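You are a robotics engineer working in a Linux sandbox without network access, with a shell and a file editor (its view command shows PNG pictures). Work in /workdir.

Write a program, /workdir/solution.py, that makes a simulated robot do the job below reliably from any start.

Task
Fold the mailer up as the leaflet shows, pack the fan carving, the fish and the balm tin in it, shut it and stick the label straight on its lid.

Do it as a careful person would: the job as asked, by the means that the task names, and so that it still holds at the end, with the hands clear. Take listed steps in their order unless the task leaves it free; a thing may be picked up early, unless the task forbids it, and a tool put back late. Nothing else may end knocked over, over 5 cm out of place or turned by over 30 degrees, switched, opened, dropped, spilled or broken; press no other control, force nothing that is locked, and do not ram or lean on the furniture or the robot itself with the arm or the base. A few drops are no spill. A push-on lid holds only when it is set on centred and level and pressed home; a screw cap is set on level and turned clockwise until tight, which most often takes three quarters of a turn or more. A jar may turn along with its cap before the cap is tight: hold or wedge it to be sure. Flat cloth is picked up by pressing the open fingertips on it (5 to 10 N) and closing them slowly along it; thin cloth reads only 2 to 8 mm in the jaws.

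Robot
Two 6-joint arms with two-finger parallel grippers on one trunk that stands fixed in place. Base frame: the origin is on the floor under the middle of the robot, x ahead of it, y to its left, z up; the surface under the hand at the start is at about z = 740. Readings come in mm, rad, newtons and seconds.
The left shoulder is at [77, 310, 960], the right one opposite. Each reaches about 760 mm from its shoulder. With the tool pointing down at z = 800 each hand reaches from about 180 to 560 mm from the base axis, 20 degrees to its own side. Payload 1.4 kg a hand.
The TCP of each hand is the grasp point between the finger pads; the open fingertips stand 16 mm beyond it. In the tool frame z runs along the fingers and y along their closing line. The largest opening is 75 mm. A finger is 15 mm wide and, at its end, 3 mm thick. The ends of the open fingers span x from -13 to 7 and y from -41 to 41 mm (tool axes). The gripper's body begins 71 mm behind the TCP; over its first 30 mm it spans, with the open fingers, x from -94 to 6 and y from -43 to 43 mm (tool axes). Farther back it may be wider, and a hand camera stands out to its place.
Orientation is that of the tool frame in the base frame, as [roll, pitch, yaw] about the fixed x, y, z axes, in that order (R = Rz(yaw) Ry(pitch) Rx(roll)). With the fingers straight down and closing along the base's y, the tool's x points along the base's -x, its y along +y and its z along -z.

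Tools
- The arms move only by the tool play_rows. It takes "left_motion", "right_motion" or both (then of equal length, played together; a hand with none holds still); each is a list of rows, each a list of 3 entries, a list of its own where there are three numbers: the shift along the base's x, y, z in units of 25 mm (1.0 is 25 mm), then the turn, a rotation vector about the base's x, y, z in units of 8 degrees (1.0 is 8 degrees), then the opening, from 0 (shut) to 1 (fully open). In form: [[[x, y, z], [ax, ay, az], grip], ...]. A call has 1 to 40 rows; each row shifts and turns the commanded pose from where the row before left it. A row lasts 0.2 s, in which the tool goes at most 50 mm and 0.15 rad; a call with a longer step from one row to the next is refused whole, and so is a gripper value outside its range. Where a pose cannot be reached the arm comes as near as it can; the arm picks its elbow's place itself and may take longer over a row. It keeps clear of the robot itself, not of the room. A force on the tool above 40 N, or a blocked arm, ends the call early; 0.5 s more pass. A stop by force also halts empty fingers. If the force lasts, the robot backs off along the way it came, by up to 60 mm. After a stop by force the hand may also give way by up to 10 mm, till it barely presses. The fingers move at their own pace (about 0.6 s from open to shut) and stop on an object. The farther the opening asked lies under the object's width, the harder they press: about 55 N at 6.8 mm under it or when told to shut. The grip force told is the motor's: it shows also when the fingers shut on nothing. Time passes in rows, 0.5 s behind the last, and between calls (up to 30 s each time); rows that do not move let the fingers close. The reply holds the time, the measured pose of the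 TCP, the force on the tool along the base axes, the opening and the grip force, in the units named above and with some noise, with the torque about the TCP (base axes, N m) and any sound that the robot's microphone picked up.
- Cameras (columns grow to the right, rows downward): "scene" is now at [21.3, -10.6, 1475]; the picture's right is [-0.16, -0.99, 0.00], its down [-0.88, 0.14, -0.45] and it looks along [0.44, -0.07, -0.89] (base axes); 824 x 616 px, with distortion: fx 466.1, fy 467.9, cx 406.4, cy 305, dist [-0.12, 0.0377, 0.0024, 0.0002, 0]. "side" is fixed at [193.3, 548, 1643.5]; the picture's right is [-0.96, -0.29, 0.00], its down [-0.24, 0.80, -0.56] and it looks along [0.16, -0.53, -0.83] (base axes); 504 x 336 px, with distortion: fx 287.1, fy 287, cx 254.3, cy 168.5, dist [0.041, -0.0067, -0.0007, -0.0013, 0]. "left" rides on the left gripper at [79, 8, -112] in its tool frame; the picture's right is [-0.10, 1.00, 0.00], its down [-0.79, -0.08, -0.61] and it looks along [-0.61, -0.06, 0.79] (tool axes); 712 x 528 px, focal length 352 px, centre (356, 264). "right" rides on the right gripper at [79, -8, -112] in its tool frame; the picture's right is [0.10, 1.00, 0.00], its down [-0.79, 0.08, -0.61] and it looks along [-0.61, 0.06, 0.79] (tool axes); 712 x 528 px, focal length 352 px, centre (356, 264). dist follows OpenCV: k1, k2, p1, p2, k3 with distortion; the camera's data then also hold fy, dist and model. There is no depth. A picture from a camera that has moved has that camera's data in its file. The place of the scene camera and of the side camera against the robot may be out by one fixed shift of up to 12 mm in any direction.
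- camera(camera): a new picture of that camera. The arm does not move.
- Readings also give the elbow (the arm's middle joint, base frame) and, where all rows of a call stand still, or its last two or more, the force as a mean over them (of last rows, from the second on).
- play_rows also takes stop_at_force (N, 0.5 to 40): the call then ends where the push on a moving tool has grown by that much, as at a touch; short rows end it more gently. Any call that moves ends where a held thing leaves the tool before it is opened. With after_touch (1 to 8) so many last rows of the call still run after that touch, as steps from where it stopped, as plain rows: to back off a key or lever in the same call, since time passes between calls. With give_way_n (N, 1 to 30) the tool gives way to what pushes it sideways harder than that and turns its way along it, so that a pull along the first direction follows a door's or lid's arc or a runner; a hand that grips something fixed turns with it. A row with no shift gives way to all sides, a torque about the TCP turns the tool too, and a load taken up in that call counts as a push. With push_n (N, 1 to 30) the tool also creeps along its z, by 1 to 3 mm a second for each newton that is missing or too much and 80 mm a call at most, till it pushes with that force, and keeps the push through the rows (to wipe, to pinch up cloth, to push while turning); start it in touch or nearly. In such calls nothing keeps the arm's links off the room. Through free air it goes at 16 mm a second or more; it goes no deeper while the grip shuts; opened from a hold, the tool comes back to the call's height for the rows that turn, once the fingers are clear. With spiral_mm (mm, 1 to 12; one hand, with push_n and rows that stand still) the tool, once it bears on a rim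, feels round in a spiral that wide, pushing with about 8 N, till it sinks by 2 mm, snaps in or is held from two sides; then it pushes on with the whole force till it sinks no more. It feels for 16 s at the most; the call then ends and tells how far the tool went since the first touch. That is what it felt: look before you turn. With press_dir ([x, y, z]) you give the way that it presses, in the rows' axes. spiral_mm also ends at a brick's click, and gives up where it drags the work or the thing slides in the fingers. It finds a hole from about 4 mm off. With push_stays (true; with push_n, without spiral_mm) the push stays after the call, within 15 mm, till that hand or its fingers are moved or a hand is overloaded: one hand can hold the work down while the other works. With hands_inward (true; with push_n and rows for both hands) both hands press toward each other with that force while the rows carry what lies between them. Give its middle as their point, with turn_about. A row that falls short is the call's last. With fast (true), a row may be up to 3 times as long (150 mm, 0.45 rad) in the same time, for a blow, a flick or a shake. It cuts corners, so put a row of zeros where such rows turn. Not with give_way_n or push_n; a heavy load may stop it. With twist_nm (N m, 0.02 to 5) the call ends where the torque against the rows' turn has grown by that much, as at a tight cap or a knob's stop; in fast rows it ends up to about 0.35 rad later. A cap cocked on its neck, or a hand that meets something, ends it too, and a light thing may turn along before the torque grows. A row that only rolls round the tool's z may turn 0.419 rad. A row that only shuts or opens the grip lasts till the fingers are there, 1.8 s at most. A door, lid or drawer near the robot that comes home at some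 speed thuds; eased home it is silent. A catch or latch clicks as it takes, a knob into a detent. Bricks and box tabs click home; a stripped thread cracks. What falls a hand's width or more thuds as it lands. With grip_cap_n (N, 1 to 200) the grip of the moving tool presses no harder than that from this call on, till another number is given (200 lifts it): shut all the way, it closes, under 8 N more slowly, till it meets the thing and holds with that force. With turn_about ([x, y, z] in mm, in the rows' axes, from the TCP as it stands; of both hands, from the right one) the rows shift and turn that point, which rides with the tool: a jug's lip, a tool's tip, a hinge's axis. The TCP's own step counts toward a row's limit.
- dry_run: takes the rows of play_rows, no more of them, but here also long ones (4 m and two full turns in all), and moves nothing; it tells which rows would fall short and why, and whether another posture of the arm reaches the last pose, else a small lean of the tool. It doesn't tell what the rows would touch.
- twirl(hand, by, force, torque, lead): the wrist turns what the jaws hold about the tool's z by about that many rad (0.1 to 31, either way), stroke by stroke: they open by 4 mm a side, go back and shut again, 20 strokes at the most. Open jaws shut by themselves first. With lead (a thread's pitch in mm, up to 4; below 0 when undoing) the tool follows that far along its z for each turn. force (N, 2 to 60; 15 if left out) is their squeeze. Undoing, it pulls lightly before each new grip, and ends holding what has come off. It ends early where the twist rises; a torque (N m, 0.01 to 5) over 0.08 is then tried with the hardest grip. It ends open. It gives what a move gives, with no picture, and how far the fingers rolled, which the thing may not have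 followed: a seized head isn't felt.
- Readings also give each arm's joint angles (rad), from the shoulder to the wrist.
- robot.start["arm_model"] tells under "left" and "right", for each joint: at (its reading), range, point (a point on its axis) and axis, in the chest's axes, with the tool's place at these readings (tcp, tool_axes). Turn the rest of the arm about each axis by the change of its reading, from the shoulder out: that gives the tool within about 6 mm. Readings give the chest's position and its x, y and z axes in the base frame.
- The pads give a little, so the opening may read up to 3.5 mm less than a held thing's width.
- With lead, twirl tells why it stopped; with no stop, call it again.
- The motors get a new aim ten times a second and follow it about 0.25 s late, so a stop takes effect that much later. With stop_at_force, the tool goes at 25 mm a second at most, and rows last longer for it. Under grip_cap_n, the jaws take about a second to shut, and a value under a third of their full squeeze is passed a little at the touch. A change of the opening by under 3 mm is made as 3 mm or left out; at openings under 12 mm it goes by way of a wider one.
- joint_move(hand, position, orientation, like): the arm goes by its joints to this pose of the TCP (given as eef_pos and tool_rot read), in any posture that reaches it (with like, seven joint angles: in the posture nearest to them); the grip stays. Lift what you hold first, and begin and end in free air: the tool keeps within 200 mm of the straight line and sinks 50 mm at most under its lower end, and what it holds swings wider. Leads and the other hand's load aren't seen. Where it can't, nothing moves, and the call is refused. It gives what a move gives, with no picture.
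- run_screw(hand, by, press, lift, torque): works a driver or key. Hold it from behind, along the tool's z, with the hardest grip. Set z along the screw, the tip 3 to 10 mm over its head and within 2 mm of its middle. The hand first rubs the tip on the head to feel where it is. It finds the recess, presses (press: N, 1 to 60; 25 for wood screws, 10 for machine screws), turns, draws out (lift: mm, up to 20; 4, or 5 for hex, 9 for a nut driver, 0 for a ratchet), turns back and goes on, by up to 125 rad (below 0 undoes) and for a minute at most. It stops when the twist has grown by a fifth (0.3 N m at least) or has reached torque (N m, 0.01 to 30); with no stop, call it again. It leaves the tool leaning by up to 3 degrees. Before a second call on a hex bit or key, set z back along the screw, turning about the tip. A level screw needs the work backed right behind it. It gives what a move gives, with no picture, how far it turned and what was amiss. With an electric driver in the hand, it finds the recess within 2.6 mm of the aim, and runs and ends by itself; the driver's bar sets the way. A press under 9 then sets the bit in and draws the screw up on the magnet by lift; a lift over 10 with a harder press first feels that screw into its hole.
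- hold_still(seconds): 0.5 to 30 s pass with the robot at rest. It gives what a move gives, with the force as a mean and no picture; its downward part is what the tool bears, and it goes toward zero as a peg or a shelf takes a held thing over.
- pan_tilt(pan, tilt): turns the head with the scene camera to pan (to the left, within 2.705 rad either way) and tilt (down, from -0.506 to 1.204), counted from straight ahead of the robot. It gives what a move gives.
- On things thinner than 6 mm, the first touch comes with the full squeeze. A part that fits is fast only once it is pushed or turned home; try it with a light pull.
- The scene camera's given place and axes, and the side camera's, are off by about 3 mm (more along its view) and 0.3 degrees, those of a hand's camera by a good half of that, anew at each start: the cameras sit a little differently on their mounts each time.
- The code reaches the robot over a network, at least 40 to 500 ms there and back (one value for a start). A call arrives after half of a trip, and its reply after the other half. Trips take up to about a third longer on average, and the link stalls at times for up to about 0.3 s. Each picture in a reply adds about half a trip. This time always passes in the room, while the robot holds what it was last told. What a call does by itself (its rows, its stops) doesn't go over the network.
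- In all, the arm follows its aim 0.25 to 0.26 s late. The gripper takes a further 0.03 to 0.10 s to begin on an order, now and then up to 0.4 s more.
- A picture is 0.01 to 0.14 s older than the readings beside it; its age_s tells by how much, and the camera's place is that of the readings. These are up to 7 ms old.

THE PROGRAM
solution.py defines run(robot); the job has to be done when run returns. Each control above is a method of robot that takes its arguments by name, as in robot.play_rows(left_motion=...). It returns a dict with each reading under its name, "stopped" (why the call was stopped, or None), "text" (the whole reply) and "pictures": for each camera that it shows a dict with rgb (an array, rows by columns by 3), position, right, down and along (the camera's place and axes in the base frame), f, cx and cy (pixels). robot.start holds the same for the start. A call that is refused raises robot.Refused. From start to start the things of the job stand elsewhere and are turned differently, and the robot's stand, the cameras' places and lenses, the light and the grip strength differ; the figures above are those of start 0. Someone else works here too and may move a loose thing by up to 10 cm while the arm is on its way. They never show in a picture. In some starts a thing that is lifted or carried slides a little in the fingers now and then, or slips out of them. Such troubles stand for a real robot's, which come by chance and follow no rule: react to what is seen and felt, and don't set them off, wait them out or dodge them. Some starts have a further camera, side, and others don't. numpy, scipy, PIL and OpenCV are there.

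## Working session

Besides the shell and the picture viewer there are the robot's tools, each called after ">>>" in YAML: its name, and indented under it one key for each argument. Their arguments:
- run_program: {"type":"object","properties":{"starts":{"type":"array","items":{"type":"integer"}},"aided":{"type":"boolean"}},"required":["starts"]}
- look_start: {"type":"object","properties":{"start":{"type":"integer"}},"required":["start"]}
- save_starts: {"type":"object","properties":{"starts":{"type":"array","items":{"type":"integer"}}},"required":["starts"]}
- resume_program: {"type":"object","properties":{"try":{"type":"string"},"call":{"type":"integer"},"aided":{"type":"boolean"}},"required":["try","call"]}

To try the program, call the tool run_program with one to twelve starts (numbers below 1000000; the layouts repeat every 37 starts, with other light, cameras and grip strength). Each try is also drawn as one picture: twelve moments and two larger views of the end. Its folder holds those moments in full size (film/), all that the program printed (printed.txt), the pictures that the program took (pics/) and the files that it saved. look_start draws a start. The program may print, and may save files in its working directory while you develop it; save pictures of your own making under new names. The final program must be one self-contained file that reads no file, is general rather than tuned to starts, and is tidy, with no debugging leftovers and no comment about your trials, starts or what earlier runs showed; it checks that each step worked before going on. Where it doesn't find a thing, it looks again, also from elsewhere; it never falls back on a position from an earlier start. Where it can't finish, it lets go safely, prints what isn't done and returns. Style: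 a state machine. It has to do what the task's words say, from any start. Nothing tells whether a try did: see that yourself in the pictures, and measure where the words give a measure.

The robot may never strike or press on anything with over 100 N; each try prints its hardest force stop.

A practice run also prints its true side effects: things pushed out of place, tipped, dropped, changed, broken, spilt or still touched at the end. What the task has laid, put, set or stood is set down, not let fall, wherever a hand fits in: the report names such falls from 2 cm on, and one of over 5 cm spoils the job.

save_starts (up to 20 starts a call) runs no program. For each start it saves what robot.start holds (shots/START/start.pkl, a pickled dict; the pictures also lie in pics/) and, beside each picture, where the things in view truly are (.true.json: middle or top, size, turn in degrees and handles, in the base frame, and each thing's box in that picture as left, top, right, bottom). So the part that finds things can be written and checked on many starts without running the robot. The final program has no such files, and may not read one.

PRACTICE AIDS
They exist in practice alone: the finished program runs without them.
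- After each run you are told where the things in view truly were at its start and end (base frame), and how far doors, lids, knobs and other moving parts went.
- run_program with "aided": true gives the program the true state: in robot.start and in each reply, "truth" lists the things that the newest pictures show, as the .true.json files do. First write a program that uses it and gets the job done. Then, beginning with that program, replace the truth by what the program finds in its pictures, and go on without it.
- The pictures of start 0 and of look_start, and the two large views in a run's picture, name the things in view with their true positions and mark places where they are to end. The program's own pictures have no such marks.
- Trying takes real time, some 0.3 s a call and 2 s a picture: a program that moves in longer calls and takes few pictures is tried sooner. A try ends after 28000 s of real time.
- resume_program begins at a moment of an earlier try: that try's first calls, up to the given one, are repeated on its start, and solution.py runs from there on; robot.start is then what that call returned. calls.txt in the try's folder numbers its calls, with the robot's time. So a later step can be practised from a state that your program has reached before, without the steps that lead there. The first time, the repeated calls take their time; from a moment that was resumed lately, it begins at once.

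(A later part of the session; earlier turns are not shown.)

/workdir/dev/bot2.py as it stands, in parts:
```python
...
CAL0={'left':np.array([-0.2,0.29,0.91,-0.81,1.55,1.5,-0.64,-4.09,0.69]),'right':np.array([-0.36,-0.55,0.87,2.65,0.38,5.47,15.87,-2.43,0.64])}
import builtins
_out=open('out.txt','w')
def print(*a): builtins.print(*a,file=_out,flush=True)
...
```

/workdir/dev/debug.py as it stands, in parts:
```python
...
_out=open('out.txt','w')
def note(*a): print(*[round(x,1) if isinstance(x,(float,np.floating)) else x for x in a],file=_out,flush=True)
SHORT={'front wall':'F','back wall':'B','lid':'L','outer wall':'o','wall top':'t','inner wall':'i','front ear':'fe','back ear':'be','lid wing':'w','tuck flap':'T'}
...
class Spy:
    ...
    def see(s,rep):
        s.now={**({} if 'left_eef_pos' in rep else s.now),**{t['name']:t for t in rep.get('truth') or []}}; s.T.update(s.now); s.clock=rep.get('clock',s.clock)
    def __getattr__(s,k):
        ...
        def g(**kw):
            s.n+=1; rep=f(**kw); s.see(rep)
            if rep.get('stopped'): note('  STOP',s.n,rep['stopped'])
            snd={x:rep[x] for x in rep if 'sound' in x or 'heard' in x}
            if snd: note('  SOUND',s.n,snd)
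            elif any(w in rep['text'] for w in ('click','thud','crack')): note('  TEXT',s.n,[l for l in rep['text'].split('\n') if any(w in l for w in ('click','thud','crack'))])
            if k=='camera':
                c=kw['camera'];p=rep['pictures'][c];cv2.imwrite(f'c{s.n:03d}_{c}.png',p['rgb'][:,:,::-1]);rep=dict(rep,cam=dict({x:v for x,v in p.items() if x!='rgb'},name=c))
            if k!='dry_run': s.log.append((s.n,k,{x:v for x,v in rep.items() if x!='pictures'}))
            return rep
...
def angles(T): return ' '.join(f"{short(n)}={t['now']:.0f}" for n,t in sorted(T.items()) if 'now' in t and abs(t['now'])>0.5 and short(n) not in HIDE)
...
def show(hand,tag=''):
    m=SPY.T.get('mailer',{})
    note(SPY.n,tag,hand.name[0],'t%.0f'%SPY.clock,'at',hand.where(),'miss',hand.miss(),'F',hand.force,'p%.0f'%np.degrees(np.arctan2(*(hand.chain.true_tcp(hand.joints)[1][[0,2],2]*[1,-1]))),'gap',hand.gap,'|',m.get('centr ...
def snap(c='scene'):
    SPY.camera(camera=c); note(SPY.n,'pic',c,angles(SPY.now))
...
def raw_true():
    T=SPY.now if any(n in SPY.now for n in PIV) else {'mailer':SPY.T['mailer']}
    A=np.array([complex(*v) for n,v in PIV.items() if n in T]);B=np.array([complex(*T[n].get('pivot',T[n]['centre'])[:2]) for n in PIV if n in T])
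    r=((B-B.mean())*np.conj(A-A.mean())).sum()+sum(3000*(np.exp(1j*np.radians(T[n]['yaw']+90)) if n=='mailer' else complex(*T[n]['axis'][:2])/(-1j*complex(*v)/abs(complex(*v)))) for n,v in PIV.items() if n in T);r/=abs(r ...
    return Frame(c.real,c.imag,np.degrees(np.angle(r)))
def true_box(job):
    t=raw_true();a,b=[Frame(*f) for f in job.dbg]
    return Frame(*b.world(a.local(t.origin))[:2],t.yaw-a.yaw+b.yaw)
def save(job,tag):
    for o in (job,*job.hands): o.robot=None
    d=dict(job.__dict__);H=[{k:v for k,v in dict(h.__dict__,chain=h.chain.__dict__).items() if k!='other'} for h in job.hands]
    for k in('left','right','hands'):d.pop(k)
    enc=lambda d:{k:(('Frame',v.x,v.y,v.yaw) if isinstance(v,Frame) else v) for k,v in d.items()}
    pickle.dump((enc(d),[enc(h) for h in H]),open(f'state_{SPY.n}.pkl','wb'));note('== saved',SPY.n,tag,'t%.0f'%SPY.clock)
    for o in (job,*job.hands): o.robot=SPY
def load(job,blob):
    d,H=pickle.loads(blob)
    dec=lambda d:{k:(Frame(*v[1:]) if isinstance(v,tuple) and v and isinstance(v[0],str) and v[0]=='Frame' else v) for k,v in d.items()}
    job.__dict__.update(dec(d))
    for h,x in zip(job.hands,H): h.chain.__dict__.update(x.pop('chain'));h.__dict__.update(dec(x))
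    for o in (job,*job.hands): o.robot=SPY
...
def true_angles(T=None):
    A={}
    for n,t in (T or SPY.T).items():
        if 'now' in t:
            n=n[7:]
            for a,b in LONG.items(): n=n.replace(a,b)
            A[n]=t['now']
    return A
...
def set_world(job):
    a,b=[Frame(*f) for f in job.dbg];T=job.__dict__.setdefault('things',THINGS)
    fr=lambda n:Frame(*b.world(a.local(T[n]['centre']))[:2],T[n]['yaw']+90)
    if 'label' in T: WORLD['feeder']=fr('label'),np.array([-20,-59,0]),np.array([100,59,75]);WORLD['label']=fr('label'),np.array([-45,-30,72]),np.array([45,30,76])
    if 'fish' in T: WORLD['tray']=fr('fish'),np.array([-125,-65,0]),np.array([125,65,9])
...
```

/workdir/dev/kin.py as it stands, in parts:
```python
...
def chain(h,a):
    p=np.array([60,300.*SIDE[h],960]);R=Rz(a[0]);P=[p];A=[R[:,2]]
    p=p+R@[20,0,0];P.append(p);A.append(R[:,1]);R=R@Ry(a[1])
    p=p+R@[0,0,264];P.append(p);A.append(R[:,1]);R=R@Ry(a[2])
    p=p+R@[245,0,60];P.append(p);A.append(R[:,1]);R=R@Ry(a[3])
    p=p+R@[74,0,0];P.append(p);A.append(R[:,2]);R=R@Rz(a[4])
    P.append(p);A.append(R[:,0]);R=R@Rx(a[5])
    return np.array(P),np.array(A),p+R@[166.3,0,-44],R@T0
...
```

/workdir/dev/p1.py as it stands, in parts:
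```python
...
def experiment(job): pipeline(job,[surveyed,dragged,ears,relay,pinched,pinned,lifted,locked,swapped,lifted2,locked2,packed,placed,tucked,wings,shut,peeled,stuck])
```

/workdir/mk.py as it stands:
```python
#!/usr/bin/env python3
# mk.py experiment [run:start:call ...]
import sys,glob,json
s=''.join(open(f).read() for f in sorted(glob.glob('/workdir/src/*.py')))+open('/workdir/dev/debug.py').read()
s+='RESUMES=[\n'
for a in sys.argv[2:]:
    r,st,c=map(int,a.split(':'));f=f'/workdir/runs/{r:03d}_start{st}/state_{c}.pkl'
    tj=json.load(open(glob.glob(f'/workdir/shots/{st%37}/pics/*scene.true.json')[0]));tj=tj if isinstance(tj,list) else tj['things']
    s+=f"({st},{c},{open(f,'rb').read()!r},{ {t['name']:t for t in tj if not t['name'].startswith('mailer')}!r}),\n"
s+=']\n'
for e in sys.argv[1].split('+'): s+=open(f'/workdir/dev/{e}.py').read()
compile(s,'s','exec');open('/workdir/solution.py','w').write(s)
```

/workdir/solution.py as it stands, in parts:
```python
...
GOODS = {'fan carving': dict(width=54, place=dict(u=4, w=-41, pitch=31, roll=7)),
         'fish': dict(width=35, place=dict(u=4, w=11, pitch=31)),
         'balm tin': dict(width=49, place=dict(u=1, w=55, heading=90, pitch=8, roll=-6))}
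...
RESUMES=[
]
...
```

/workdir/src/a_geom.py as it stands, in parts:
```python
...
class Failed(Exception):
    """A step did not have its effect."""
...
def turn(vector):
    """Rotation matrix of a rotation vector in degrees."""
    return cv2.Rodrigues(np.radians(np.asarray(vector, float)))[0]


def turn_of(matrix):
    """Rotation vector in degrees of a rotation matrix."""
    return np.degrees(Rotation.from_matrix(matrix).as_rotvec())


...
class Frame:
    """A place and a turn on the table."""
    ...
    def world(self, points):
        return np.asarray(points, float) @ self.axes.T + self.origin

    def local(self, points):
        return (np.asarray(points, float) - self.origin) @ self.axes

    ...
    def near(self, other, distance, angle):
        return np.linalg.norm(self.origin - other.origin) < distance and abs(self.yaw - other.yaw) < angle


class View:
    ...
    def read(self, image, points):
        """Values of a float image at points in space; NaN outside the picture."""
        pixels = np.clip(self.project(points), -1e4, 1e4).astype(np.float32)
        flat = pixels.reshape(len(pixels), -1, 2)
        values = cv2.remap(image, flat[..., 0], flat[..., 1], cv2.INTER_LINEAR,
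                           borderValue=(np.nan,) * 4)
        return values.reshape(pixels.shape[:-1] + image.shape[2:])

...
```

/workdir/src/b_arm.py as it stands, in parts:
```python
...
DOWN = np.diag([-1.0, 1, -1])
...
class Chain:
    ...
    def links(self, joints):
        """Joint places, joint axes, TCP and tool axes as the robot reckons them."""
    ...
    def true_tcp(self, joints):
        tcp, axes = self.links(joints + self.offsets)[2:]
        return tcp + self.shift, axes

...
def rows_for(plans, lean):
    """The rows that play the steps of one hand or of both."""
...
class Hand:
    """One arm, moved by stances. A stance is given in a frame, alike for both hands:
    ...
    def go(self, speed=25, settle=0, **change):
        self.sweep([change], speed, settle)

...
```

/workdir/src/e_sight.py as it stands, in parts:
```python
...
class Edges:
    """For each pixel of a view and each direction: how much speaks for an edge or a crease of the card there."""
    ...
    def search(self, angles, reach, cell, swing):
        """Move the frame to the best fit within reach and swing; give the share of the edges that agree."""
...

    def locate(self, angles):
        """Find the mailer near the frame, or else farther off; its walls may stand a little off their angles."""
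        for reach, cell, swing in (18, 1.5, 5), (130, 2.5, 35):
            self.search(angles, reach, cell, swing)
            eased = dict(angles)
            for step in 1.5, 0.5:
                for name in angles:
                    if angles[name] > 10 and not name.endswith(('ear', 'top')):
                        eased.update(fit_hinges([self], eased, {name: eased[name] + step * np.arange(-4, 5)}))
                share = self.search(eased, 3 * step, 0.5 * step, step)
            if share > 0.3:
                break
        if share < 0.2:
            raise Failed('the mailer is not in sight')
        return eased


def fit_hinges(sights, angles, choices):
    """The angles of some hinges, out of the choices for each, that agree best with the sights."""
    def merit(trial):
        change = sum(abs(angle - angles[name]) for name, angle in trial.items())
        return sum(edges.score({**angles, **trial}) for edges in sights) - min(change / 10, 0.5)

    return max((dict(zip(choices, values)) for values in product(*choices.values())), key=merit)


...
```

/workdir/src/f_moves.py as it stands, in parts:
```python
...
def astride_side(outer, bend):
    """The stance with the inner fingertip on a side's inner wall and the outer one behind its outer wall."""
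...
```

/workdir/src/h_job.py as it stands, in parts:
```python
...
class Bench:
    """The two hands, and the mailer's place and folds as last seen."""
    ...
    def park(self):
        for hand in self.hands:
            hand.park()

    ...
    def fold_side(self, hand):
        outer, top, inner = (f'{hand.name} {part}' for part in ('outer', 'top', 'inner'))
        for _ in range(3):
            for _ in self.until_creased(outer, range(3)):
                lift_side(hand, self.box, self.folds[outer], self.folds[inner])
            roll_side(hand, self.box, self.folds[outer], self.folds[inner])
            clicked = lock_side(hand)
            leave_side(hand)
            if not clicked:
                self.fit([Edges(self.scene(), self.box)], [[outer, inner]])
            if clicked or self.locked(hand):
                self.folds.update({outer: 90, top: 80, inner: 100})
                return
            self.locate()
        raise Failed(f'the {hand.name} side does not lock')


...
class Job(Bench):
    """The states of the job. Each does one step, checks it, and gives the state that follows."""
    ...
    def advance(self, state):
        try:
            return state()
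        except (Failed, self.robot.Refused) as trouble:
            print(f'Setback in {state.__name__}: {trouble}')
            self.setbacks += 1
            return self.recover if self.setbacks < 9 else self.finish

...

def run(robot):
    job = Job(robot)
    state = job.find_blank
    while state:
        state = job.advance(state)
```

```bash
cd /workdir && python3 - <<'EOF'
s=open('src/e_sight.py').read()
a=s.index('    def locate(self, angles):');b=s.index('def fit_hinges(')
s=s[:a]+'''    def refine(self, angles):
        """Fit the frame closely, letting the walls stand a little off their angles; give the share that agrees."""
        eased = dict(angles)
        for step in 1.5, 1, 0.5:
            for name in angles:
                if angles[name] > 10 and not name.endswith(('ear', 'top')):
                    eased.update(fit_hinges([self], eased, {name: eased[name] + step * np.arange(-4, 5)}))
            share = self.search(eased, 4 * step, 0.5 * step, step)
        return share

    def locate(self, angles):
        """Find the mailer near the frame, or else farther off."""
        finds = []
        for reach, cell, swing in (18, 1.5, 5), (120, 3, 33):
            self.search(angles, reach, cell, swing)
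            finds.append((self.refine(angles), self.frame))
            if finds[0][0] > 0.31:
                break
        share, self.frame = max(finds, key=lambda find: find[0])
        if share < 0.2:
            raise Failed('the mailer is not in sight')


'''+s[b:]
open('src/e_sight.py','w').write(s)
s=open('src/h_job.py').read()
s=s.replace("self.folds.update({outer: 90, top: 80, inner: 100})","self.folds.update({outer: 90, top: 80, inner: 100}, front=89.5, back=89.5)")
open('src/h_job.py','w').write(s)

s=open('dev/debug.py').read()
a=s.index('def run(robot):')
s=s[:a]+'''import sys
def caller():
    f=sys._getframe(2)
    while f.f_code.co_name in('go','park','w','pinch'): f=f.f_back
    return f.f_code.co_name
def logged(name):
    f=getattr(Hand,name)
    def w(h,*a,**k):
        try: f(h,*a,**k)
        finally:
            if h.stance and caller() not in QUIET: show(h,caller()+('*' if name!='sweep' else ''))
    setattr(Hand,name,w)
QUIET=('survey','find_blank')
for _n in('sweep','fly','carry'): logged(_n)
_can=Hand.can_play
def can(h,plans,lean=0):
    ok=_can(h,plans,lean)
    if not ok: note('  SHORT',SPY.n,h.name,'lean',lean,SPY.text[:230].replace('\\n',' '))
    return ok
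Hand.can_play=can
_refine=Edges.refine
def refine(e,a):
    r=_refine(e,a);SHARES.append(round(r*100));return r
Edges.refine=refine;SHARES=[]
def record(job,n,tag,old):
    b=true_box(job)
    SPY.log.append((n,'loc',dict(tag=tag,box=(b.x,b.y,b.yaw),old=(old.x,old.y,old.yaw),folds=dict(job.folds),now=true_angles(SPY.now),all=true_angles(),truth=dict(SPY.T),fresh=list(SPY.now),dbg=job.dbg,scene_pose=job.scene_pose,
        hands=[dict(joints=h.joints,gap=h.gap,tcp=h.tcp,axes=h.axes,chain=pickle.loads(pickle.dumps(h.chain.__dict__))) for h in job.hands])))
_locate=Bench.locate
def locate(job,*h):
    old=job.box;SHARES.clear();n=SPY.n+1
    try: return _locate(job,*h)
    finally:
        b=job.box;t=true_box(job) if SPY.T else b
        note(n,'LOC %.0f %.0f %.0f'%(b.x,b.y,b.yaw),'moved',old.local(b.origin)[:2],'err',np.r_[t.local(b.origin)[:2],b.yaw-t.yaw],SHARES,'BADLOC'*(not b.near(t,4,1.5)))
        if SPY.T: record(job,n,job.state,old)
Bench.locate=locate
_fit=Bench.fit
def fit(job,sights,groups):
    _fit(job,sights,groups);A=true_angles();N=true_angles(SPY.now)
    note(SPY.n,'FIT',*['%s=%.0f/%.0f%s%s;'%(n,job.folds[n],A.get(n,-1),'?'*(n not in N),' BADFIT'*bool(n in N and abs(N[n]-job.folds[n])>6)) for g in groups for n in g])
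Bench.fit=fit
_match=match_thing
def match_thing(view,name,near,ground,*a):
    s,f=_match(view,name,near,ground,*a);t=true_thing(JOB,name) if name in SPY.T else f
    note(SPY.n,'SEE',name,'%.2f'%s,'at %.0f %.0f %.0f'%(f.x,f.y,f.yaw),'err',np.r_[t.local(f.origin)[:2],(f.yaw-t.yaw+180)%360-180],'?'*(name not in SPY.now));return s,f
def print(*a):
    import builtins;builtins.print(*a);note('!!',*a)
def true_thing(job,n):
    a,b=[Frame(*f) for f in job.dbg];t=SPY.T[n];return Frame(*b.world(a.local(t['centre']))[:2],t['yaw']+90)
def thing(n):
    if n in SPY.T: t=SPY.T[n];b=true_box(JOB);f=true_thing(JOB,n);note('   THING',n,b.local(f.origin)[:2],'yaw',f.yaw-b.yaw,'tilt',t['tilt'],t['foot_top_z'],'?'*(n not in SPY.now))
STOP_AT=None;experiment=None
def run(robot):
    global SPY,JOB,START,THINGS
    START,RESUME_N,RESUME,THINGS=None,0,None,{}
    if RESUMES:
        st=robot.start if 'left_eef_pos' in robot.start else robot.hold_still(seconds=0.5)
        START,RESUME_N,RESUME,THINGS=min(RESUMES,key=lambda r:abs(pickle.loads(r[2])[0].get('clock',0)-st['clock']))
        RESUME_N+=st is not robot.start
    SPY=Spy(robot,RESUME_N)
    if RESUMES: SPY.start=st;SPY.see(st)
    JOB=job=Job(SPY);job.state='find_blank'
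    if RESUME: load(job,RESUME);SPY.T={**job.T,**SPY.T};set_world(job)
    else: job.things=dict(SPY.T)
    try:
        if experiment: experiment(job,*job.hands)
        while job.state and job.state!=STOP_AT:
            if job.setbacks>MAX_SETBACKS: note('!! too many');break
            nxt=job.advance(getattr(job,job.state))
            if job.state=='find_blank' and SPY.T: job.dbg=[(f.x,f.y,f.yaw) for f in (raw_true(),job.box)];set_world(job)
            for n in {'check_packing':GOODS,'press_label':['label']}.get(job.state,()): thing(n)
            job.state=nxt and nxt.__name__;job.clock=SPY.clock;job.T=SPY.T;save(job,'-> %s'%job.state)
    except Exception: note('!! '+'\\n'.join(l[:150] for l in traceback.format_exc().split('\\n') if '^^' not in l)[-700:]);snap()
    pickle.dump(SPY.log,open('log.pkl','wb'))
MAX_SETBACKS=2
'''
s=s.replace("def note(*a): print(*[","import builtins\ndef note(*a): builtins.print(*[")
s=s.replace("s.n+=1; rep=f(**kw); s.see(rep)","s.n+=1; rep=f(**kw); s.text=rep['text']\n            if k!='dry_run': s.see(rep)")
open('dev/debug.py','w').write(s)
open('dev/full.py','w').write('\n')
EOF
cat > dev/fake.py <<'EOF'
# dry offline run of the moves with an ideal arm and an ideal eye, to catch coding errors and see clearances
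import glob,pickle,sys
exec(''.join(open(f).read() for f in sorted(glob.glob('/workdir/src/*.py'))))
np.set_printoptions(precision=0,suppress=True,linewidth=200)
st=pickle.load(open('/workdir/shots/0/start.pkl','rb'))
class Rb: start=st;Refused=KeyError
rows=0;worst={}
def caller():
    f=sys._getframe(2)
    while f.f_code.co_name in('go','park','pinch','sweep','fly','carry','step','<listcomp>','reaches'): f=f.f_back
    return f.f_code.co_name
_ja=Hand.joints_at
def ja(h,fr,s):
    j=_ja(h,fr,s);axes=(fr.axes@turn([0,0,-h.side*s['heading']])@turn([-h.side*s['roll'],0,0])@turn([0,-s['pitch'],0])@DOWN)
    k=caller(),h.name[0];worst[k]=max(worst.get(k,0),np.linalg.norm(turn_of(h.chain.true_tcp(j)[1]@axes.T)));return j
Hand.joints_at=ja
def play(h,steps,other=(),**o):
    global rows
    plans={x:s for x,s in((h,steps),(h.other,other)) if s};rows+=len(rows_for(plans,0)[h.name+'_motion'])+5
    for x,s in plans.items(): x.joints=s[-1][0];x.gap=s[-1][1] or 8;x.tcp,x.axes=x.chain.links(x.joints)[2:];x.clicks=1
Hand.play=play;Hand.can_play=lambda *a:True;Hand.look=lambda h:None
def touch_down(h,height=0,reach=9): h.go(z=height);return height
def pinch(h,w,a=0,b=0,**c): h.go(gap=0,**c)
_pick,_lay=pick,lay
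def pick(h,n,*a):
    try:_pick(h,n,*a)
    except Failed:pass
def lay(h,n,*a):
    g=GOODS[n];GOODS[n]=(8,*g[1:]);_lay(h,n,*a)
class E: view=None
Bench.locate=lambda s,*h:E;Bench.measure=lambda s,*a,**k:None;Bench.scene=lambda s:None
see_thing=lambda v,n,near,g,reach,s:near if reach<300 else None
Bench.seek=lambda s,h,n,*a:Frame(520 if n!='label' else 460,s.lane+325*h.side)
for x,y in((300,-170),(345,30),(320,-70)):
    job=Job(Rb);job.box=Frame(x,y,7);job.lane=y;job.park();s=job.square_blank;rows=0;worst={}
    while s: s=s()
    print(x,y,rows*0.2,{k:round(v) for k,v in worst.items() if v>2})
for p in[(20,30),(30,30),(50,42),(70,52),(88,62),(88,85),(88,100),(89,125),(89,155),(45,85)]: print(p,{k:round(float(v)) for k,v in astride_side(*p).items()})
EOF
python3 dev/fake.py
```

```text
Not done: sticking the label on straight
300 -170 729.6 {('grip_back_ear', 'l'): 4, ('leave_back_ear', 'l'): 7, ('start_tuck', 'r'): 4, ('fold_tuck', 'r'): 3, ('leave_tuck', 'r'): 6, ('fold_wing', 'r'): 20, ('leave_wing', 'r'): 13}
Not done: sticking the label on straight
345 30 726.4000000000001 {('hover', 'l'): 11, ('pick', 'l'): 4, ('hold_lid', 'l'): 13, ('crease_lid', 'l'): 4, ('fold_wing', 'r'): 4, ('fold_wing', 'l'): 19, ('leave_wing', 'l'): 9}
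Not done: sticking the label on straight
320 -70 732.0 {('hold_lid', 'l'): 3, ('fold_wing', 'r'): 16, ('fold_wing', 'l'): 8, ('leave_wing', 'r'): 6}
(20, 30) {'w': 189, 'z': 45, 'finger': 1, 'u': -5, 'roll': 50, 'pitch': 15, 'gap': 30}
(30, 30) {'w': 180, 'z': 60, 'finger': 1, 'u': -5, 'roll': 50, 'pitch': 15, 'gap': 30}
(50, 42) {'w': 149, 'z': 93, 'finger': 1, 'u': -5, 'roll': 50, 'pitch': 15, 'gap': 30}
(70, 52) {'w': 107, 'z': 108, 'finger': 1, 'u': 0, 'roll': 50, 'pitch': 24, 'gap': 30}
(88, 62) {'w': 64, 'z': 103, 'finger': 1, 'u': 5, 'roll': 49, 'pitch': 32, 'gap': 60}
(88, 85) {'w': 51, 'z': 88, 'finger': 1, 'u': 5, 'roll': 28, 'pitch': 38, 'gap': 64}
(88, 100) {'w': 46, 'z': 75, 'finger': 1, 'u': 5, 'roll': 15, 'pitch': 42, 'gap': 67}
(89, 125) {'w': 50, 'z': 52, 'finger': 1, 'u': 5, 'roll': 3, 'pitch': 42, 'gap': 59}
(89, 155) {'w': 68, 'z': 32, 'finger': 1, 'u': 5, 'roll': 3, 'pitch': 42, 'gap': 34}
(45, 85) {'w': 123, 'z': 97, 'finger': 1, 'u': -5, 'roll': 50, 'pitch': 15, 'gap': 33}
```

```bash
cd /workdir && ./mk.py full && python3 -c "
import os;os.chdir('/tmp');exec(open('/workdir/solution.py').read())" && cat > sm.sh <<'EOF'
#!/bin/bash
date; for d in runs/$1_*; do echo "== $d $(grep saved $d/out.txt | tail -1)"; grep -E "^!!|BAD|THING|STOP" $d/out.txt | grep -v "left the tool" | cut -c1-150; [ -n "$2" ] && (grep -E "FIT" $d/out.txt | sed 's/^[0-9]* FIT //;s/right /R/g;s/left /L/g;s/ront //g;s/ack e/e/g;s/nner//g;s/ear//g' | tr -d '\n'; echo); done
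EOF
```

```text
(no output)
```

>>> run_program:
  starts: [3,8,12,17,19,20,22,23,26,31,0,21]
  aided: true

```text
start 3: the program ran to its end; ended at 752 s after 711 calls; force stops 1, the hardest at 50 N; side effects: parcel left back ear is still touched; picture: runs/082_start3/film.png
truly, at the start (base frame, mm): mailer middle [340.0, -166.0, 741.0], turned -89.0 degrees; fan carving middle [553.0, 155.0, 757.0], turned -93.0 degrees; mailer inside top [344.0, -166.0, 743.0], turned -89.0 degrees; fish middle [473.0, 160.0, 757.0], turned -93.0 degrees; balm tin middle [393.0, 164.0, 757.0], turned -93.0 degrees; label middle [462.0, -485.0, 815.0], turned -90.0 degrees; mailer right outer wall middle [342.0, -301.0, 741.0], turned to 0.0 degrees (shut 90.0, open 0.0); mailer front wall middle [242.0, -168.0, 741.0], turned to 0.0 degrees (shut 90.0, open 0.0); mailer right front ear middle [245.0, -291.0, 741.0], turned to -0.0 degrees (shut 90.0, open 0.0); mailer back wall middle [438.0, -165.0, 741.0], turned to -0.0 degrees (shut 90.0, open 0.0); mailer right wall top middle [343.0, -341.0, 741.0], turned to 0.0 degrees (shut 90.0, open 0.0); mailer right back ear middle [439.0, -288.0, 741.0], turned to 0.0 degrees (shut 90.0, open 0.0); yellow duster middle [308.0, 316.0, 758.0], its own corners [[218.0, 354.0, 741.0], [199.0, 309.0, 741.0], [398.0, 315.0, 741.0], [348.0, 385.0, 743.0]], 31% lying open; mailer right inner wall middle [343.0, -381.0, 741.0], turned to 0.0 degrees (shut 90.0, open 0.0); mailer left outer wall middle [338.0, -31.0, 741.0], turned to 0.0 degrees (shut 90.0, open 0.0); mailer left front ear middle [241.0, -45.0, 741.0], turned to -0.0 degrees (shut 90.0, open 0.0)
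truly, at the end (base frame, mm): mailer middle [360.0, -157.0, 764.0], turned -90.0 degrees; mailer inside top [365.0, -157.0, 764.0], turned -90.0 degrees; fish middle [473.0, 160.0, 757.0], turned -93.0 degrees; balm tin middle [393.0, 164.0, 757.0], turned -93.0 degrees; label middle [462.0, -485.0, 815.0], turned -90.0 degrees; mailer left back ear middle [441.0, -62.0, 785.0], turned to 88.5 degrees (shut 90.0, open 0.0); mailer left inner wall middle [377.0, -9.0, 816.0], turned to 74.4 degrees (shut 90.0, open 0.0); mailer left outer wall middle [363.0, -24.0, 776.0], turned to 14.1 degrees (shut 90.0, open 0.0); mailer left wall top middle [367.0, 13.0, 788.0], turned to 42.5 degrees (shut 90.0, open 0.0); mailer back wall middle [453.0, -157.0, 757.0], turned to 40.1 degrees (shut 90.0, open 0.0); mailer left front ear middle [318.0, -66.0, 828.0], turned to 94.1 degrees (shut 90.0, open 0.0); mailer left lid wing middle [543.0, -43.0, 794.0], turned to 0.1 degrees (shut 90.0, open 0.0); mailer lid middle [543.0, -158.0, 792.0], turned to -0.5 degrees (shut 90.0, open 0.0); mailer front wall middle [291.0, -159.0, 819.0], turned to 53.2 degrees (shut 90.0, open 0.0); mailer right inner wall middle [368.0, -365.0, 781.0], turned to 34.1 degrees (shut 90.0, open 0.0); mailer right back ear middle [442.0, -253.0, 780.0], turned to 87.8 degrees (shut 90.0, open 0.0)
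truly, parts that move: mailer right outer wall turns from 90 (shut) to 0 (open) degrees: 0 at the start, 0 to 10.8 on the way, 0.4 at the end; mailer front wall turns from 90 (shut) to 0 (open) degrees: 0 at the start, 0 to 92.2 on the way, 53.2 at the end; mailer right front ear turns from 90 (shut) to 0 (open) degrees: -0 at the start, -0 to 172 on the way, 78.7 at the end; mailer back wall turns from 90 (shut) to 0 (open) degrees: -0 at the start, -0 to 92.2 on the way, 40.1 at the end; mailer right wall top turns from 90 (shut) to 0 (open) degrees: 0 at the start, -1.7 to 12.4 on the way, -0.3 at the end; mailer right back ear turns from 90 (shut) to 0 (open) degrees: 0 at the start, 0 to 172 on the way, 87.8 at the end; mailer right inner wall turns from 90 (shut) to 0 (open) degrees: 0 at the start, -0.8 to 73.9 on the way, 34.1 at the end; mailer left outer wall turns from 90 (shut) to 0 (open) degrees: 0 at the start, 0 to 90.5 on the way, 14.1 at the end
Setback in lock_left_side: the left side does not lock
Setback in pin_ears: stopped in row 2 (right hand): the force on the tool passed its limit at 50 N (the readings are from after the stop); the commanded pose is now the measured one
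Setback in raise_back: the mailer is not in sight

start 8: the program ran to its end; ended at 910 s after 723 calls; force stops 0; side effects: none; picture: runs/082_start8/film.png
truly, at the start (base frame, mm): mailer middle [290.0, -20.0, 741.0], turned -90.0 degrees; fan carving middle [503.0, 315.0, 757.0], turned -90.0 degrees; mailer inside top [294.0, -20.0, 743.0], turned -90.0 degrees; fish middle [423.0, 316.0, 757.0], turned -90.0 degrees; balm tin middle [343.0, 314.0, 757.0], turned -90.0 degrees; label middle [409.0, -338.0, 815.0], turned -89.0 degrees; mailer right outer wall middle [290.0, -155.0, 741.0], turned to 0.0 degrees (shut 90.0, open 0.0); mailer right back ear middle [387.0, -142.0, 741.0], turned to 0.0 degrees (shut 90.0, open 0.0); mailer back wall middle [388.0, -20.0, 741.0], turned to -0.0 degrees (shut 90.0, open 0.0); mailer right wall top middle [290.0, -195.0, 741.0], turned to 0.0 degrees (shut 90.0, open 0.0); mailer left inner wall middle [290.0, 194.0, 741.0], turned to 0.0 degrees (shut 90.0, open 0.0); mailer right front ear middle [193.0, -143.0, 741.0], turned to -0.0 degrees (shut 90.0, open 0.0); mailer right inner wall middle [290.0, -234.0, 741.0], turned to 0.0 degrees (shut 90.0, open 0.0); mailer left wall top middle [290.0, 155.0, 741.0], turned to 0.0 degrees (shut 90.0, open 0.0); mailer front wall middle [192.0, -20.0, 741.0], turned to 0.0 degrees (shut 90.0, open 0.0); mailer right lid wing middle [485.0, -134.0, 741.0], turned to 0.0 degrees (shut 90.0, open 0.0)
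truly, at the end (base frame, mm): mailer middle [380.0, 64.0, 741.0], turned -53.0 degrees; fan carving middle [414.0, 29.0, 751.0], turned 35.0 degrees; mailer inside top [383.0, 66.0, 743.0], turned -53.0 degrees; fish middle [377.0, 73.0, 751.0], turned 36.0 degrees; balm tin middle [351.0, 104.0, 751.0], turned -53.0 degrees; label middle [409.0, -338.0, 815.0], turned -89.0 degrees; yellow duster middle [258.0, 466.0, 758.0], its own corners [[168.0, 504.0, 741.0], [149.0, 459.0, 741.0], [348.0, 465.0, 741.0], [298.0, 535.0, 743.0]], 31% lying open; label feeder middle [447.0, -337.0, 777.0], turned -89.0 degrees; blue duster middle [483.0, 474.0, 755.0], its own corners [[460.0, 467.0, 746.0], [415.0, 442.0, 741.0], [594.0, 446.0, 741.0], [590.0, 570.0, 741.0]], 35% lying open; order board middle [423.0, 315.0, 744.0], turned -90.0 degrees; mailer left lid wing middle [363.0, 193.0, 875.0], turned to 1.2 degrees (shut 90.0, open 0.0); mailer left wall top middle [323.0, 140.0, 815.0], turned to 75.4 degrees (shut 90.0, open 0.0); mailer left back ear middle [351.0, 160.0, 777.0], turned to 89.6 degrees (shut 90.0, open 0.0); mailer left outer wall middle [321.0, 142.0, 778.0], turned to 89.8 degrees (shut 90.0, open 0.0); green t-shirt middle [608.0, -509.0, 784.0], its own corners (two of the hem, then the upper outer ends) [[600.0, -416.0, 743.0], [627.0, -520.0, 742.0], [479.0, -429.0, 752.0], [667.0, -441.0, 741.0]], the middle of its top edge [576.0, -620.0, 744.0], 12% lying open; mailer left inner wall middle [325.0, 137.0, 780.0], turned to 103.9 degrees (shut 90.0, open 0.0)
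truly, parts that move: mailer right outer wall turns from 90 (shut) to 0 (open) degrees: 0 at the start, 0 to 90.4 on the way, 89.7 at the end; mailer right back ear turns from 90 (shut) to 0 (open) degrees: 0 at the start, 0 to 172 on the way, 89.6 at the end; mailer back wall turns from 90 (shut) to 0 (open) degrees: -0 at the start, -0 to 92.2 on the way, 89.4 at the end; mailer right wall top turns from 90 (shut) to 0 (open) degrees: 0 at the start, -0.6 to 80.2 on the way, 79.4 at the end; mailer left inner wall turns from 90 (shut) to 0 (open) degrees: 0 at the start, 0 to 140.5 on the way, 103.9 at the end; mailer right front ear turns from 90 (shut) to 0 (open) degrees: -0 at the start, -0 to 172 on the way, 89.6 at the end; mailer right inner wall turns from 90 (shut) to 0 (open) degrees: 0 at the start, 0 to 141.1 on the way, 99.9 at the end; mailer left wall top turns from 90 (shut) to 0 (open) degrees: 0 at the start, -0.9 to 81.2 on the way, 75.4 at the end
Setback in crease_lid: the tuck flap does not fold
Setback in crease_lid: the folded wing is not between the fingers
Setback in shut_lid: the lid does not stay shut

start 12: the program ran to its end; ended at 885 s after 762 calls; force stops 0; side effects: parcel right back ear is still touched; parcel left side is still touched; parcel left inner is still touched; parcel right front ear is still touched; picture: runs/082_start12/film.png
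truly, at the start (base frame, mm): mailer middle [424.0, -69.0, 741.0], turned -104.0 degrees; fan carving middle [600.0, 265.0, 757.0], turned -90.0 degrees; mailer inside top [428.0, -70.0, 743.0], turned -104.0 degrees; fish middle [520.0, 266.0, 757.0], turned -90.0 degrees; balm tin middle [440.0, 265.0, 757.0], turned -90.0 degrees; label middle [512.0, -383.0, 815.0], turned -96.0 degrees; yellow duster middle [358.0, 416.0, 758.0], its own corners [[268.0, 454.0, 741.0], [249.0, 409.0, 741.0], [448.0, 415.0, 741.0], [398.0, 485.0, 743.0]], 31% lying open; mailer right inner wall middle [374.0, -277.0, 741.0], turned to 0.0 degrees (shut 90.0, open 0.0); mailer right wall top middle [383.0, -239.0, 741.0], turned to 0.0 degrees (shut 90.0, open 0.0); label feeder middle [550.0, -387.0, 777.0], turned -96.0 degrees; mailer right outer wall middle [392.0, -200.0, 741.0], turned to 0.0 degrees (shut 90.0, open 0.0); mailer right front ear middle [301.0, -166.0, 741.0], turned to -0.0 degrees (shut 90.0, open 0.0); blue duster middle [583.0, 424.0, 755.0], its own corners [[560.0, 417.0, 746.0], [515.0, 392.0, 741.0], [694.0, 396.0, 741.0], [690.0, 520.0, 741.0]], 35% lying open; mailer right back ear middle [489.0, -211.0, 741.0], turned to 0.0 degrees (shut 90.0, open 0.0); order board middle [520.0, 265.0, 744.0], turned -90.0 degrees
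truly, at the end (base frame, mm): mailer middle [319.0, -60.0, 742.0], turned -87.0 degrees; fan carving middle [600.0, 265.0, 757.0], turned -90.0 degrees; mailer inside top [323.0, -60.0, 743.0], turned -87.0 degrees; fish middle [520.0, 266.0, 757.0], turned -90.0 degrees; balm tin middle [440.0, 265.0, 757.0], turned -90.0 degrees; label middle [512.0, -383.0, 815.0], turned -96.0 degrees; mailer left inner wall middle [313.0, 31.0, 782.0], turned to 121.7 degrees (shut 90.0, open 0.0); mailer left outer wall middle [313.0, 37.0, 778.0], turned to 90.4 degrees (shut 90.0, open 0.0); mailer left front ear middle [280.0, 32.0, 776.0], turned to 90.0 degrees (shut 90.0, open 0.0); mailer left wall top middle [313.0, 34.0, 816.0], turned to 57.0 degrees (shut 90.0, open 0.0); mailer right back ear middle [401.0, -151.0, 784.0], turned to 88.5 degrees (shut 90.0, open 0.0); mailer right outer wall middle [327.0, -195.0, 744.0], turned to 3.9 degrees (shut 90.0, open 0.0); mailer right front ear middle [291.0, -159.0, 776.0], turned to 85.3 degrees (shut 90.0, open 0.0); mailer left back ear middle [390.0, 39.0, 784.0], turned to 90.0 degrees (shut 90.0, open 0.0); mailer right wall top middle [329.0, -235.0, 747.0], turned to -0.3 degrees (shut 90.0, open 0.0); mailer back wall middle [411.0, -55.0, 761.0], turned to 31.6 degrees (shut 90.0, open 0.0)
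truly, parts that move: mailer right inner wall turns from 90 (shut) to 0 (open) degrees: 0 at the start, 0 to 69.6 on the way, 26.4 at the end; mailer right wall top turns from 90 (shut) to 0 (open) degrees: 0 at the start, -4.8 to 13.8 on the way, -0.3 at the end; mailer right outer wall turns from 90 (shut) to 0 (open) degrees: 0 at the start, -0.1 to 18.5 on the way, 3.9 at the end; mailer right front ear turns from 90 (shut) to 0 (open) degrees: -0 at the start, -0 to 172 on the way, 85.3 at the end; mailer right back ear turns from 90 (shut) to 0 (open) degrees: 0 at the start, 0 to 172 on the way, 88.5 at the end; mailer left inner wall turns from 90 (shut) to 0 (open) degrees: 0 at the start, 0 to 134.9 on the way, 121.7 at the end; mailer front wall turns from 90 (shut) to 0 (open) degrees: 0 at the start, 0 to 92.2 on the way, 91.2 at the end; mailer left front ear turns from 90 (shut) to 0 (open) degrees: -0 at the start, -0 to 172 on the way, 90 at the end
Setback in raise_front: the front wall is not between the fingers
Setback in lock_left_side: the left outer hinge does not stay folded
Setback in lock_left_side: a move is out of the left arm's reach

start 17: the program ran to its end; ended at 670 s after 612 calls; force stops 1, the hardest at 48 N; side effects: parcel right side is still touched; parcel right inner is still touched; picture: runs/082_start17/film.png
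truly, at the start (base frame, mm): mailer middle [350.0, -71.0, 741.0], turned -56.0 degrees; fan carving middle [609.0, 252.0, 757.0], turned -95.0 degrees; mailer inside top [354.0, -69.0, 743.0], turned -56.0 degrees; fish middle [529.0, 260.0, 757.0], turned -95.0 degrees; balm tin middle [449.0, 265.0, 757.0], turned -95.0 degrees; label middle [509.0, -395.0, 815.0], turned -85.0 degrees; mailer front wall middle [270.0, -127.0, 741.0], turned to 0.0 degrees (shut 90.0, open 0.0); mailer right front ear middle [340.0, -227.0, 741.0], turned to -0.0 degrees (shut 90.0, open 0.0); mailer right outer wall middle [427.0, -183.0, 741.0], turned to 0.0 degrees (shut 90.0, open 0.0); mailer left front ear middle [201.0, -25.0, 741.0], turned to -0.0 degrees (shut 90.0, open 0.0); yellow duster middle [358.0, 416.0, 758.0], its own corners [[268.0, 454.0, 741.0], [249.0, 409.0, 741.0], [448.0, 415.0, 741.0], [398.0, 485.0, 743.0]], 31% lying open; mailer right wall top middle [449.0, -216.0, 741.0], turned to 0.0 degrees (shut 90.0, open 0.0); mailer back wall middle [431.0, -16.0, 741.0], turned to -0.0 degrees (shut 90.0, open 0.0); mailer left outer wall middle [274.0, 40.0, 741.0], turned to 0.0 degrees (shut 90.0, open 0.0); mailer right back ear middle [499.0, -118.0, 741.0], turned to 0.0 degrees (shut 90.0, open 0.0); mailer right inner wall middle [471.0, -248.0, 741.0], turned to 0.0 degrees (shut 90.0, open 0.0)
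truly, at the end (base frame, mm): mailer middle [293.0, -381.0, 871.0], turned -100.0 degrees; fan carving middle [609.0, 252.0, 757.0], turned -95.0 degrees; mailer inside top [297.0, -382.0, 870.0], turned -100.0 degrees; fish middle [529.0, 260.0, 757.0], turned -95.0 degrees; balm tin middle [449.0, 265.0, 757.0], turned -95.0 degrees; label middle [509.0, -395.0, 815.0], turned -85.0 degrees; mailer right front ear middle [275.0, -457.0, 946.0], turned to 89.5 degrees (shut 90.0, open 0.0); mailer right outer wall middle [300.0, -471.0, 926.0], turned to 89.5 degrees (shut 90.0, open 0.0); mailer right inner wall middle [307.0, -456.0, 926.0], turned to 114.4 degrees (shut 90.0, open 0.0); mailer right wall top middle [326.0, -465.0, 954.0], turned to 50.2 degrees (shut 90.0, open 0.0); mailer right back ear middle [325.0, -478.0, 903.0], turned to 89.5 degrees (shut 90.0, open 0.0); mailer front wall middle [271.0, -358.0, 937.0], turned to 88.1 degrees (shut 90.0, open 0.0); mailer back wall middle [362.0, -397.0, 861.0], turned to 89.1 degrees (shut 90.0, open 0.0); mailer right lid wing middle [408.0, -496.0, 963.0], turned to 0.0 degrees (shut 90.0, open 0.0); mailer lid middle [427.0, -388.0, 931.0], turned to -0.1 degrees (shut 90.0, open 0.0); mailer left inner wall middle [333.0, -291.0, 874.0], turned to 92.1 degrees (shut 90.0, open 0.0)
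truly, parts that move: mailer front wall turns from 90 (shut) to 0 (open) degrees: 0 at the start, 0 to 90.8 on the way, 88.1 at the end; mailer right front ear turns from 90 (shut) to 0 (open) degrees: -0 at the start, -0 to 172 on the way, 89.5 at the end; mailer right outer wall turns from 90 (shut) to 0 (open) degrees: 0 at the start, -2.3 to 90.4 on the way, 89.5 at the end; mailer left front ear turns from 90 (shut) to 0 (open) degrees: -0 at the start, -0 to 172 on the way, 89.5 at the end; mailer right wall top turns from 90 (shut) to 0 (open) degrees: 0 at the start, 0 to 63 on the way, 50.2 at the end; mailer back wall turns from 90 (shut) to 0 (open) degrees: -0 at the start, -0 to 90.8 on the way, 89.1 at the end; mailer left outer wall turns from 90 (shut) to 0 (open) degrees: 0 at the start, -0.1 to 90.4 on the way, 89.6 at the end; mailer right back ear turns from 90 (shut) to 0 (open) degrees: 0 at the start, 0 to 172 on the way, 89.5 at the end
Setback in lock_left_side: the left side does not lock
Setback in lock_right_side: stopped in row 3 (right hand): the force on the tool passed its limit at 48 N (the readings are from after the stop); the commanded pose is now the measured one
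Setback in recover: the mailer is not in sight

start 19: the program ran to its end; ended at 893 s after 786 calls; force stops 3, the hardest at 45 N; side effects: parcel right side is still touched; parcel right inner is still touched; parcel left side is still touched; parcel left inner is still touched; parcel right roll is still touched; picture: runs/082_start19/film.png
truly, at the start (base frame, mm): mailer middle [247.0, 30.0, 741.0], turned -69.0 degrees; fan carving middle [523.0, 326.0, 757.0], turned -103.0 degrees; mailer inside top [251.0, 31.0, 743.0], turned -69.0 degrees; fish middle [446.0, 345.0, 757.0], turned -103.0 degrees; balm tin middle [367.0, 363.0, 757.0], turned -103.0 degrees; label middle [411.0, -269.0, 815.0], turned -77.0 degrees; mailer left lid wing middle [388.0, 206.0, 741.0], turned to 0.0 degrees (shut 90.0, open 0.0); mailer back wall middle [339.0, 65.0, 741.0], turned to -0.0 degrees (shut 90.0, open 0.0); mailer left back ear middle [294.0, 179.0, 741.0], turned to 0.0 degrees (shut 90.0, open 0.0); mailer right outer wall middle [295.0, -96.0, 741.0], turned to 0.0 degrees (shut 90.0, open 0.0); mailer front wall middle [155.0, -5.0, 741.0], turned to 0.0 degrees (shut 90.0, open 0.0); mailer right back ear middle [381.0, -50.0, 741.0], turned to 0.0 degrees (shut 90.0, open 0.0); order board middle [445.0, 344.0, 744.0], turned -103.0 degrees; mailer right front ear middle [200.0, -119.0, 741.0], turned to -0.0 degrees (shut 90.0, open 0.0); mailer right wall top middle [309.0, -134.0, 741.0], turned to 0.0 degrees (shut 90.0, open 0.0); mailer left outer wall middle [199.0, 156.0, 741.0], turned to 0.0 degrees (shut 90.0, open 0.0)
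truly, at the end (base frame, mm): mailer middle [375.0, 121.0, 741.0], turned -90.0 degrees; fan carving middle [523.0, 326.0, 757.0], turned -103.0 degrees; mailer inside top [379.0, 121.0, 743.0], turned -90.0 degrees; fish middle [446.0, 345.0, 757.0], turned -103.0 degrees; balm tin middle [367.0, 363.0, 757.0], turned -103.0 degrees; label middle [411.0, -269.0, 815.0], turned -77.0 degrees; mailer right outer wall middle [375.0, 22.0, 778.0], turned to 89.9 degrees (shut 90.0, open 0.0); mailer right inner wall middle [375.0, 29.0, 778.0], turned to 90.1 degrees (shut 90.0, open 0.0); mailer left front ear middle [341.0, 216.0, 777.0], turned to 89.9 degrees (shut 90.0, open 0.0); mailer right front ear middle [341.0, 26.0, 777.0], turned to 89.6 degrees (shut 90.0, open 0.0); mailer left wall top middle [375.0, 215.0, 815.0], turned to 77.9 degrees (shut 90.0, open 0.0); mailer left inner wall middle [375.0, 212.0, 780.0], turned to 102.3 degrees (shut 90.0, open 0.0); mailer left outer wall middle [375.0, 219.0, 778.0], turned to 90.3 degrees (shut 90.0, open 0.0); mailer right wall top middle [375.0, 26.0, 814.0], turned to 90.2 degrees (shut 90.0, open 0.0); mailer right back ear middle [409.0, 26.0, 777.0], turned to 89.6 degrees (shut 90.0, open 0.0); mailer left back ear middle [409.0, 216.0, 777.0], turned to 89.9 degrees (shut 90.0, open 0.0)
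truly, parts that move: mailer left lid wing turns from 90 (shut) to 0 (open) degrees: 0 at the start, 0 to 0 on the way, 0 at the end; mailer back wall turns from 90 (shut) to 0 (open) degrees: -0 at the start, -0 to 92.2 on the way, 89.5 at the end; mailer left back ear turns from 90 (shut) to 0 (open) degrees: 0 at the start, 0 to 171.3 on the way, 89.9 at the end; mailer right outer wall turns from 90 (shut) to 0 (open) degrees: 0 at the start, 0 to 90.4 on the way, 89.9 at the end; mailer front wall turns from 90 (shut) to 0 (open) degrees: 0 at the start, 0 to 90.8 on the way, 89.9 at the end; mailer right back ear turns from 90 (shut) to 0 (open) degrees: 0 at the start, 0 to 172 on the way, 89.6 at the end; mailer right front ear turns from 90 (shut) to 0 (open) degrees: -0 at the start, -0 to 172 on the way, 89.6 at the end; mailer right wall top turns from 90 (shut) to 0 (open) degrees: 0 at the start, -0.6 to 90.6 on the way, 90.2 at the end
Setback in lock_right_side: stopped in row 1 (right hand): the force on the tool passed its limit at 45 N (the readings are from after the stop); the commanded pose is now the measured one
Setback in lock_right_side: stopped in row 15 (right hand): the force on the tool passed its limit at 42 N (the readings are from after the stop); the commanded pose is now the measured one
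Setback in lock_right_side: stopped in row 3 (right hand): the force on the tool passed its limit at 40 N (the readings are from after the stop); the commanded pose is now the measured one

start 20: the program ran to its end; ended at 1052 s after 800 calls; force stops 0; side effects: parcel flap is still touched; picture: runs/082_start20/film.png
truly, at the start (base frame, mm): mailer middle [320.0, -172.0, 741.0], turned -90.0 degrees; fan carving middle [550.0, 165.0, 757.0], turned -90.0 degrees; mailer inside top [324.0, -172.0, 743.0], turned -90.0 degrees; fish middle [470.0, 166.0, 757.0], turned -90.0 degrees; balm tin middle [390.0, 165.0, 757.0], turned -90.0 degrees; label middle [463.0, -490.0, 815.0], turned -98.0 degrees; mailer right outer wall middle [321.0, -307.0, 741.0], turned to 0.0 degrees (shut 90.0, open 0.0); yellow duster middle [308.0, 316.0, 758.0], its own corners [[218.0, 354.0, 741.0], [199.0, 309.0, 741.0], [398.0, 315.0, 741.0], [348.0, 385.0, 743.0]], 31% lying open; mailer right back ear middle [417.0, -294.0, 741.0], turned to 0.0 degrees (shut 90.0, open 0.0); mailer right wall top middle [321.0, -347.0, 741.0], turned to 0.0 degrees (shut 90.0, open 0.0); mailer back wall middle [418.0, -171.0, 741.0], turned to -0.0 degrees (shut 90.0, open 0.0); mailer right inner wall middle [321.0, -386.0, 741.0], turned to 0.0 degrees (shut 90.0, open 0.0); mailer right front ear middle [224.0, -295.0, 741.0], turned to -0.0 degrees (shut 90.0, open 0.0); mailer front wall middle [222.0, -172.0, 741.0], turned to 0.0 degrees (shut 90.0, open 0.0); mailer right lid wing middle [515.0, -285.0, 741.0], turned to 0.0 degrees (shut 90.0, open 0.0); mailer lid middle [515.0, -171.0, 741.0], turned to -0.0 degrees (shut 90.0, open 0.0)
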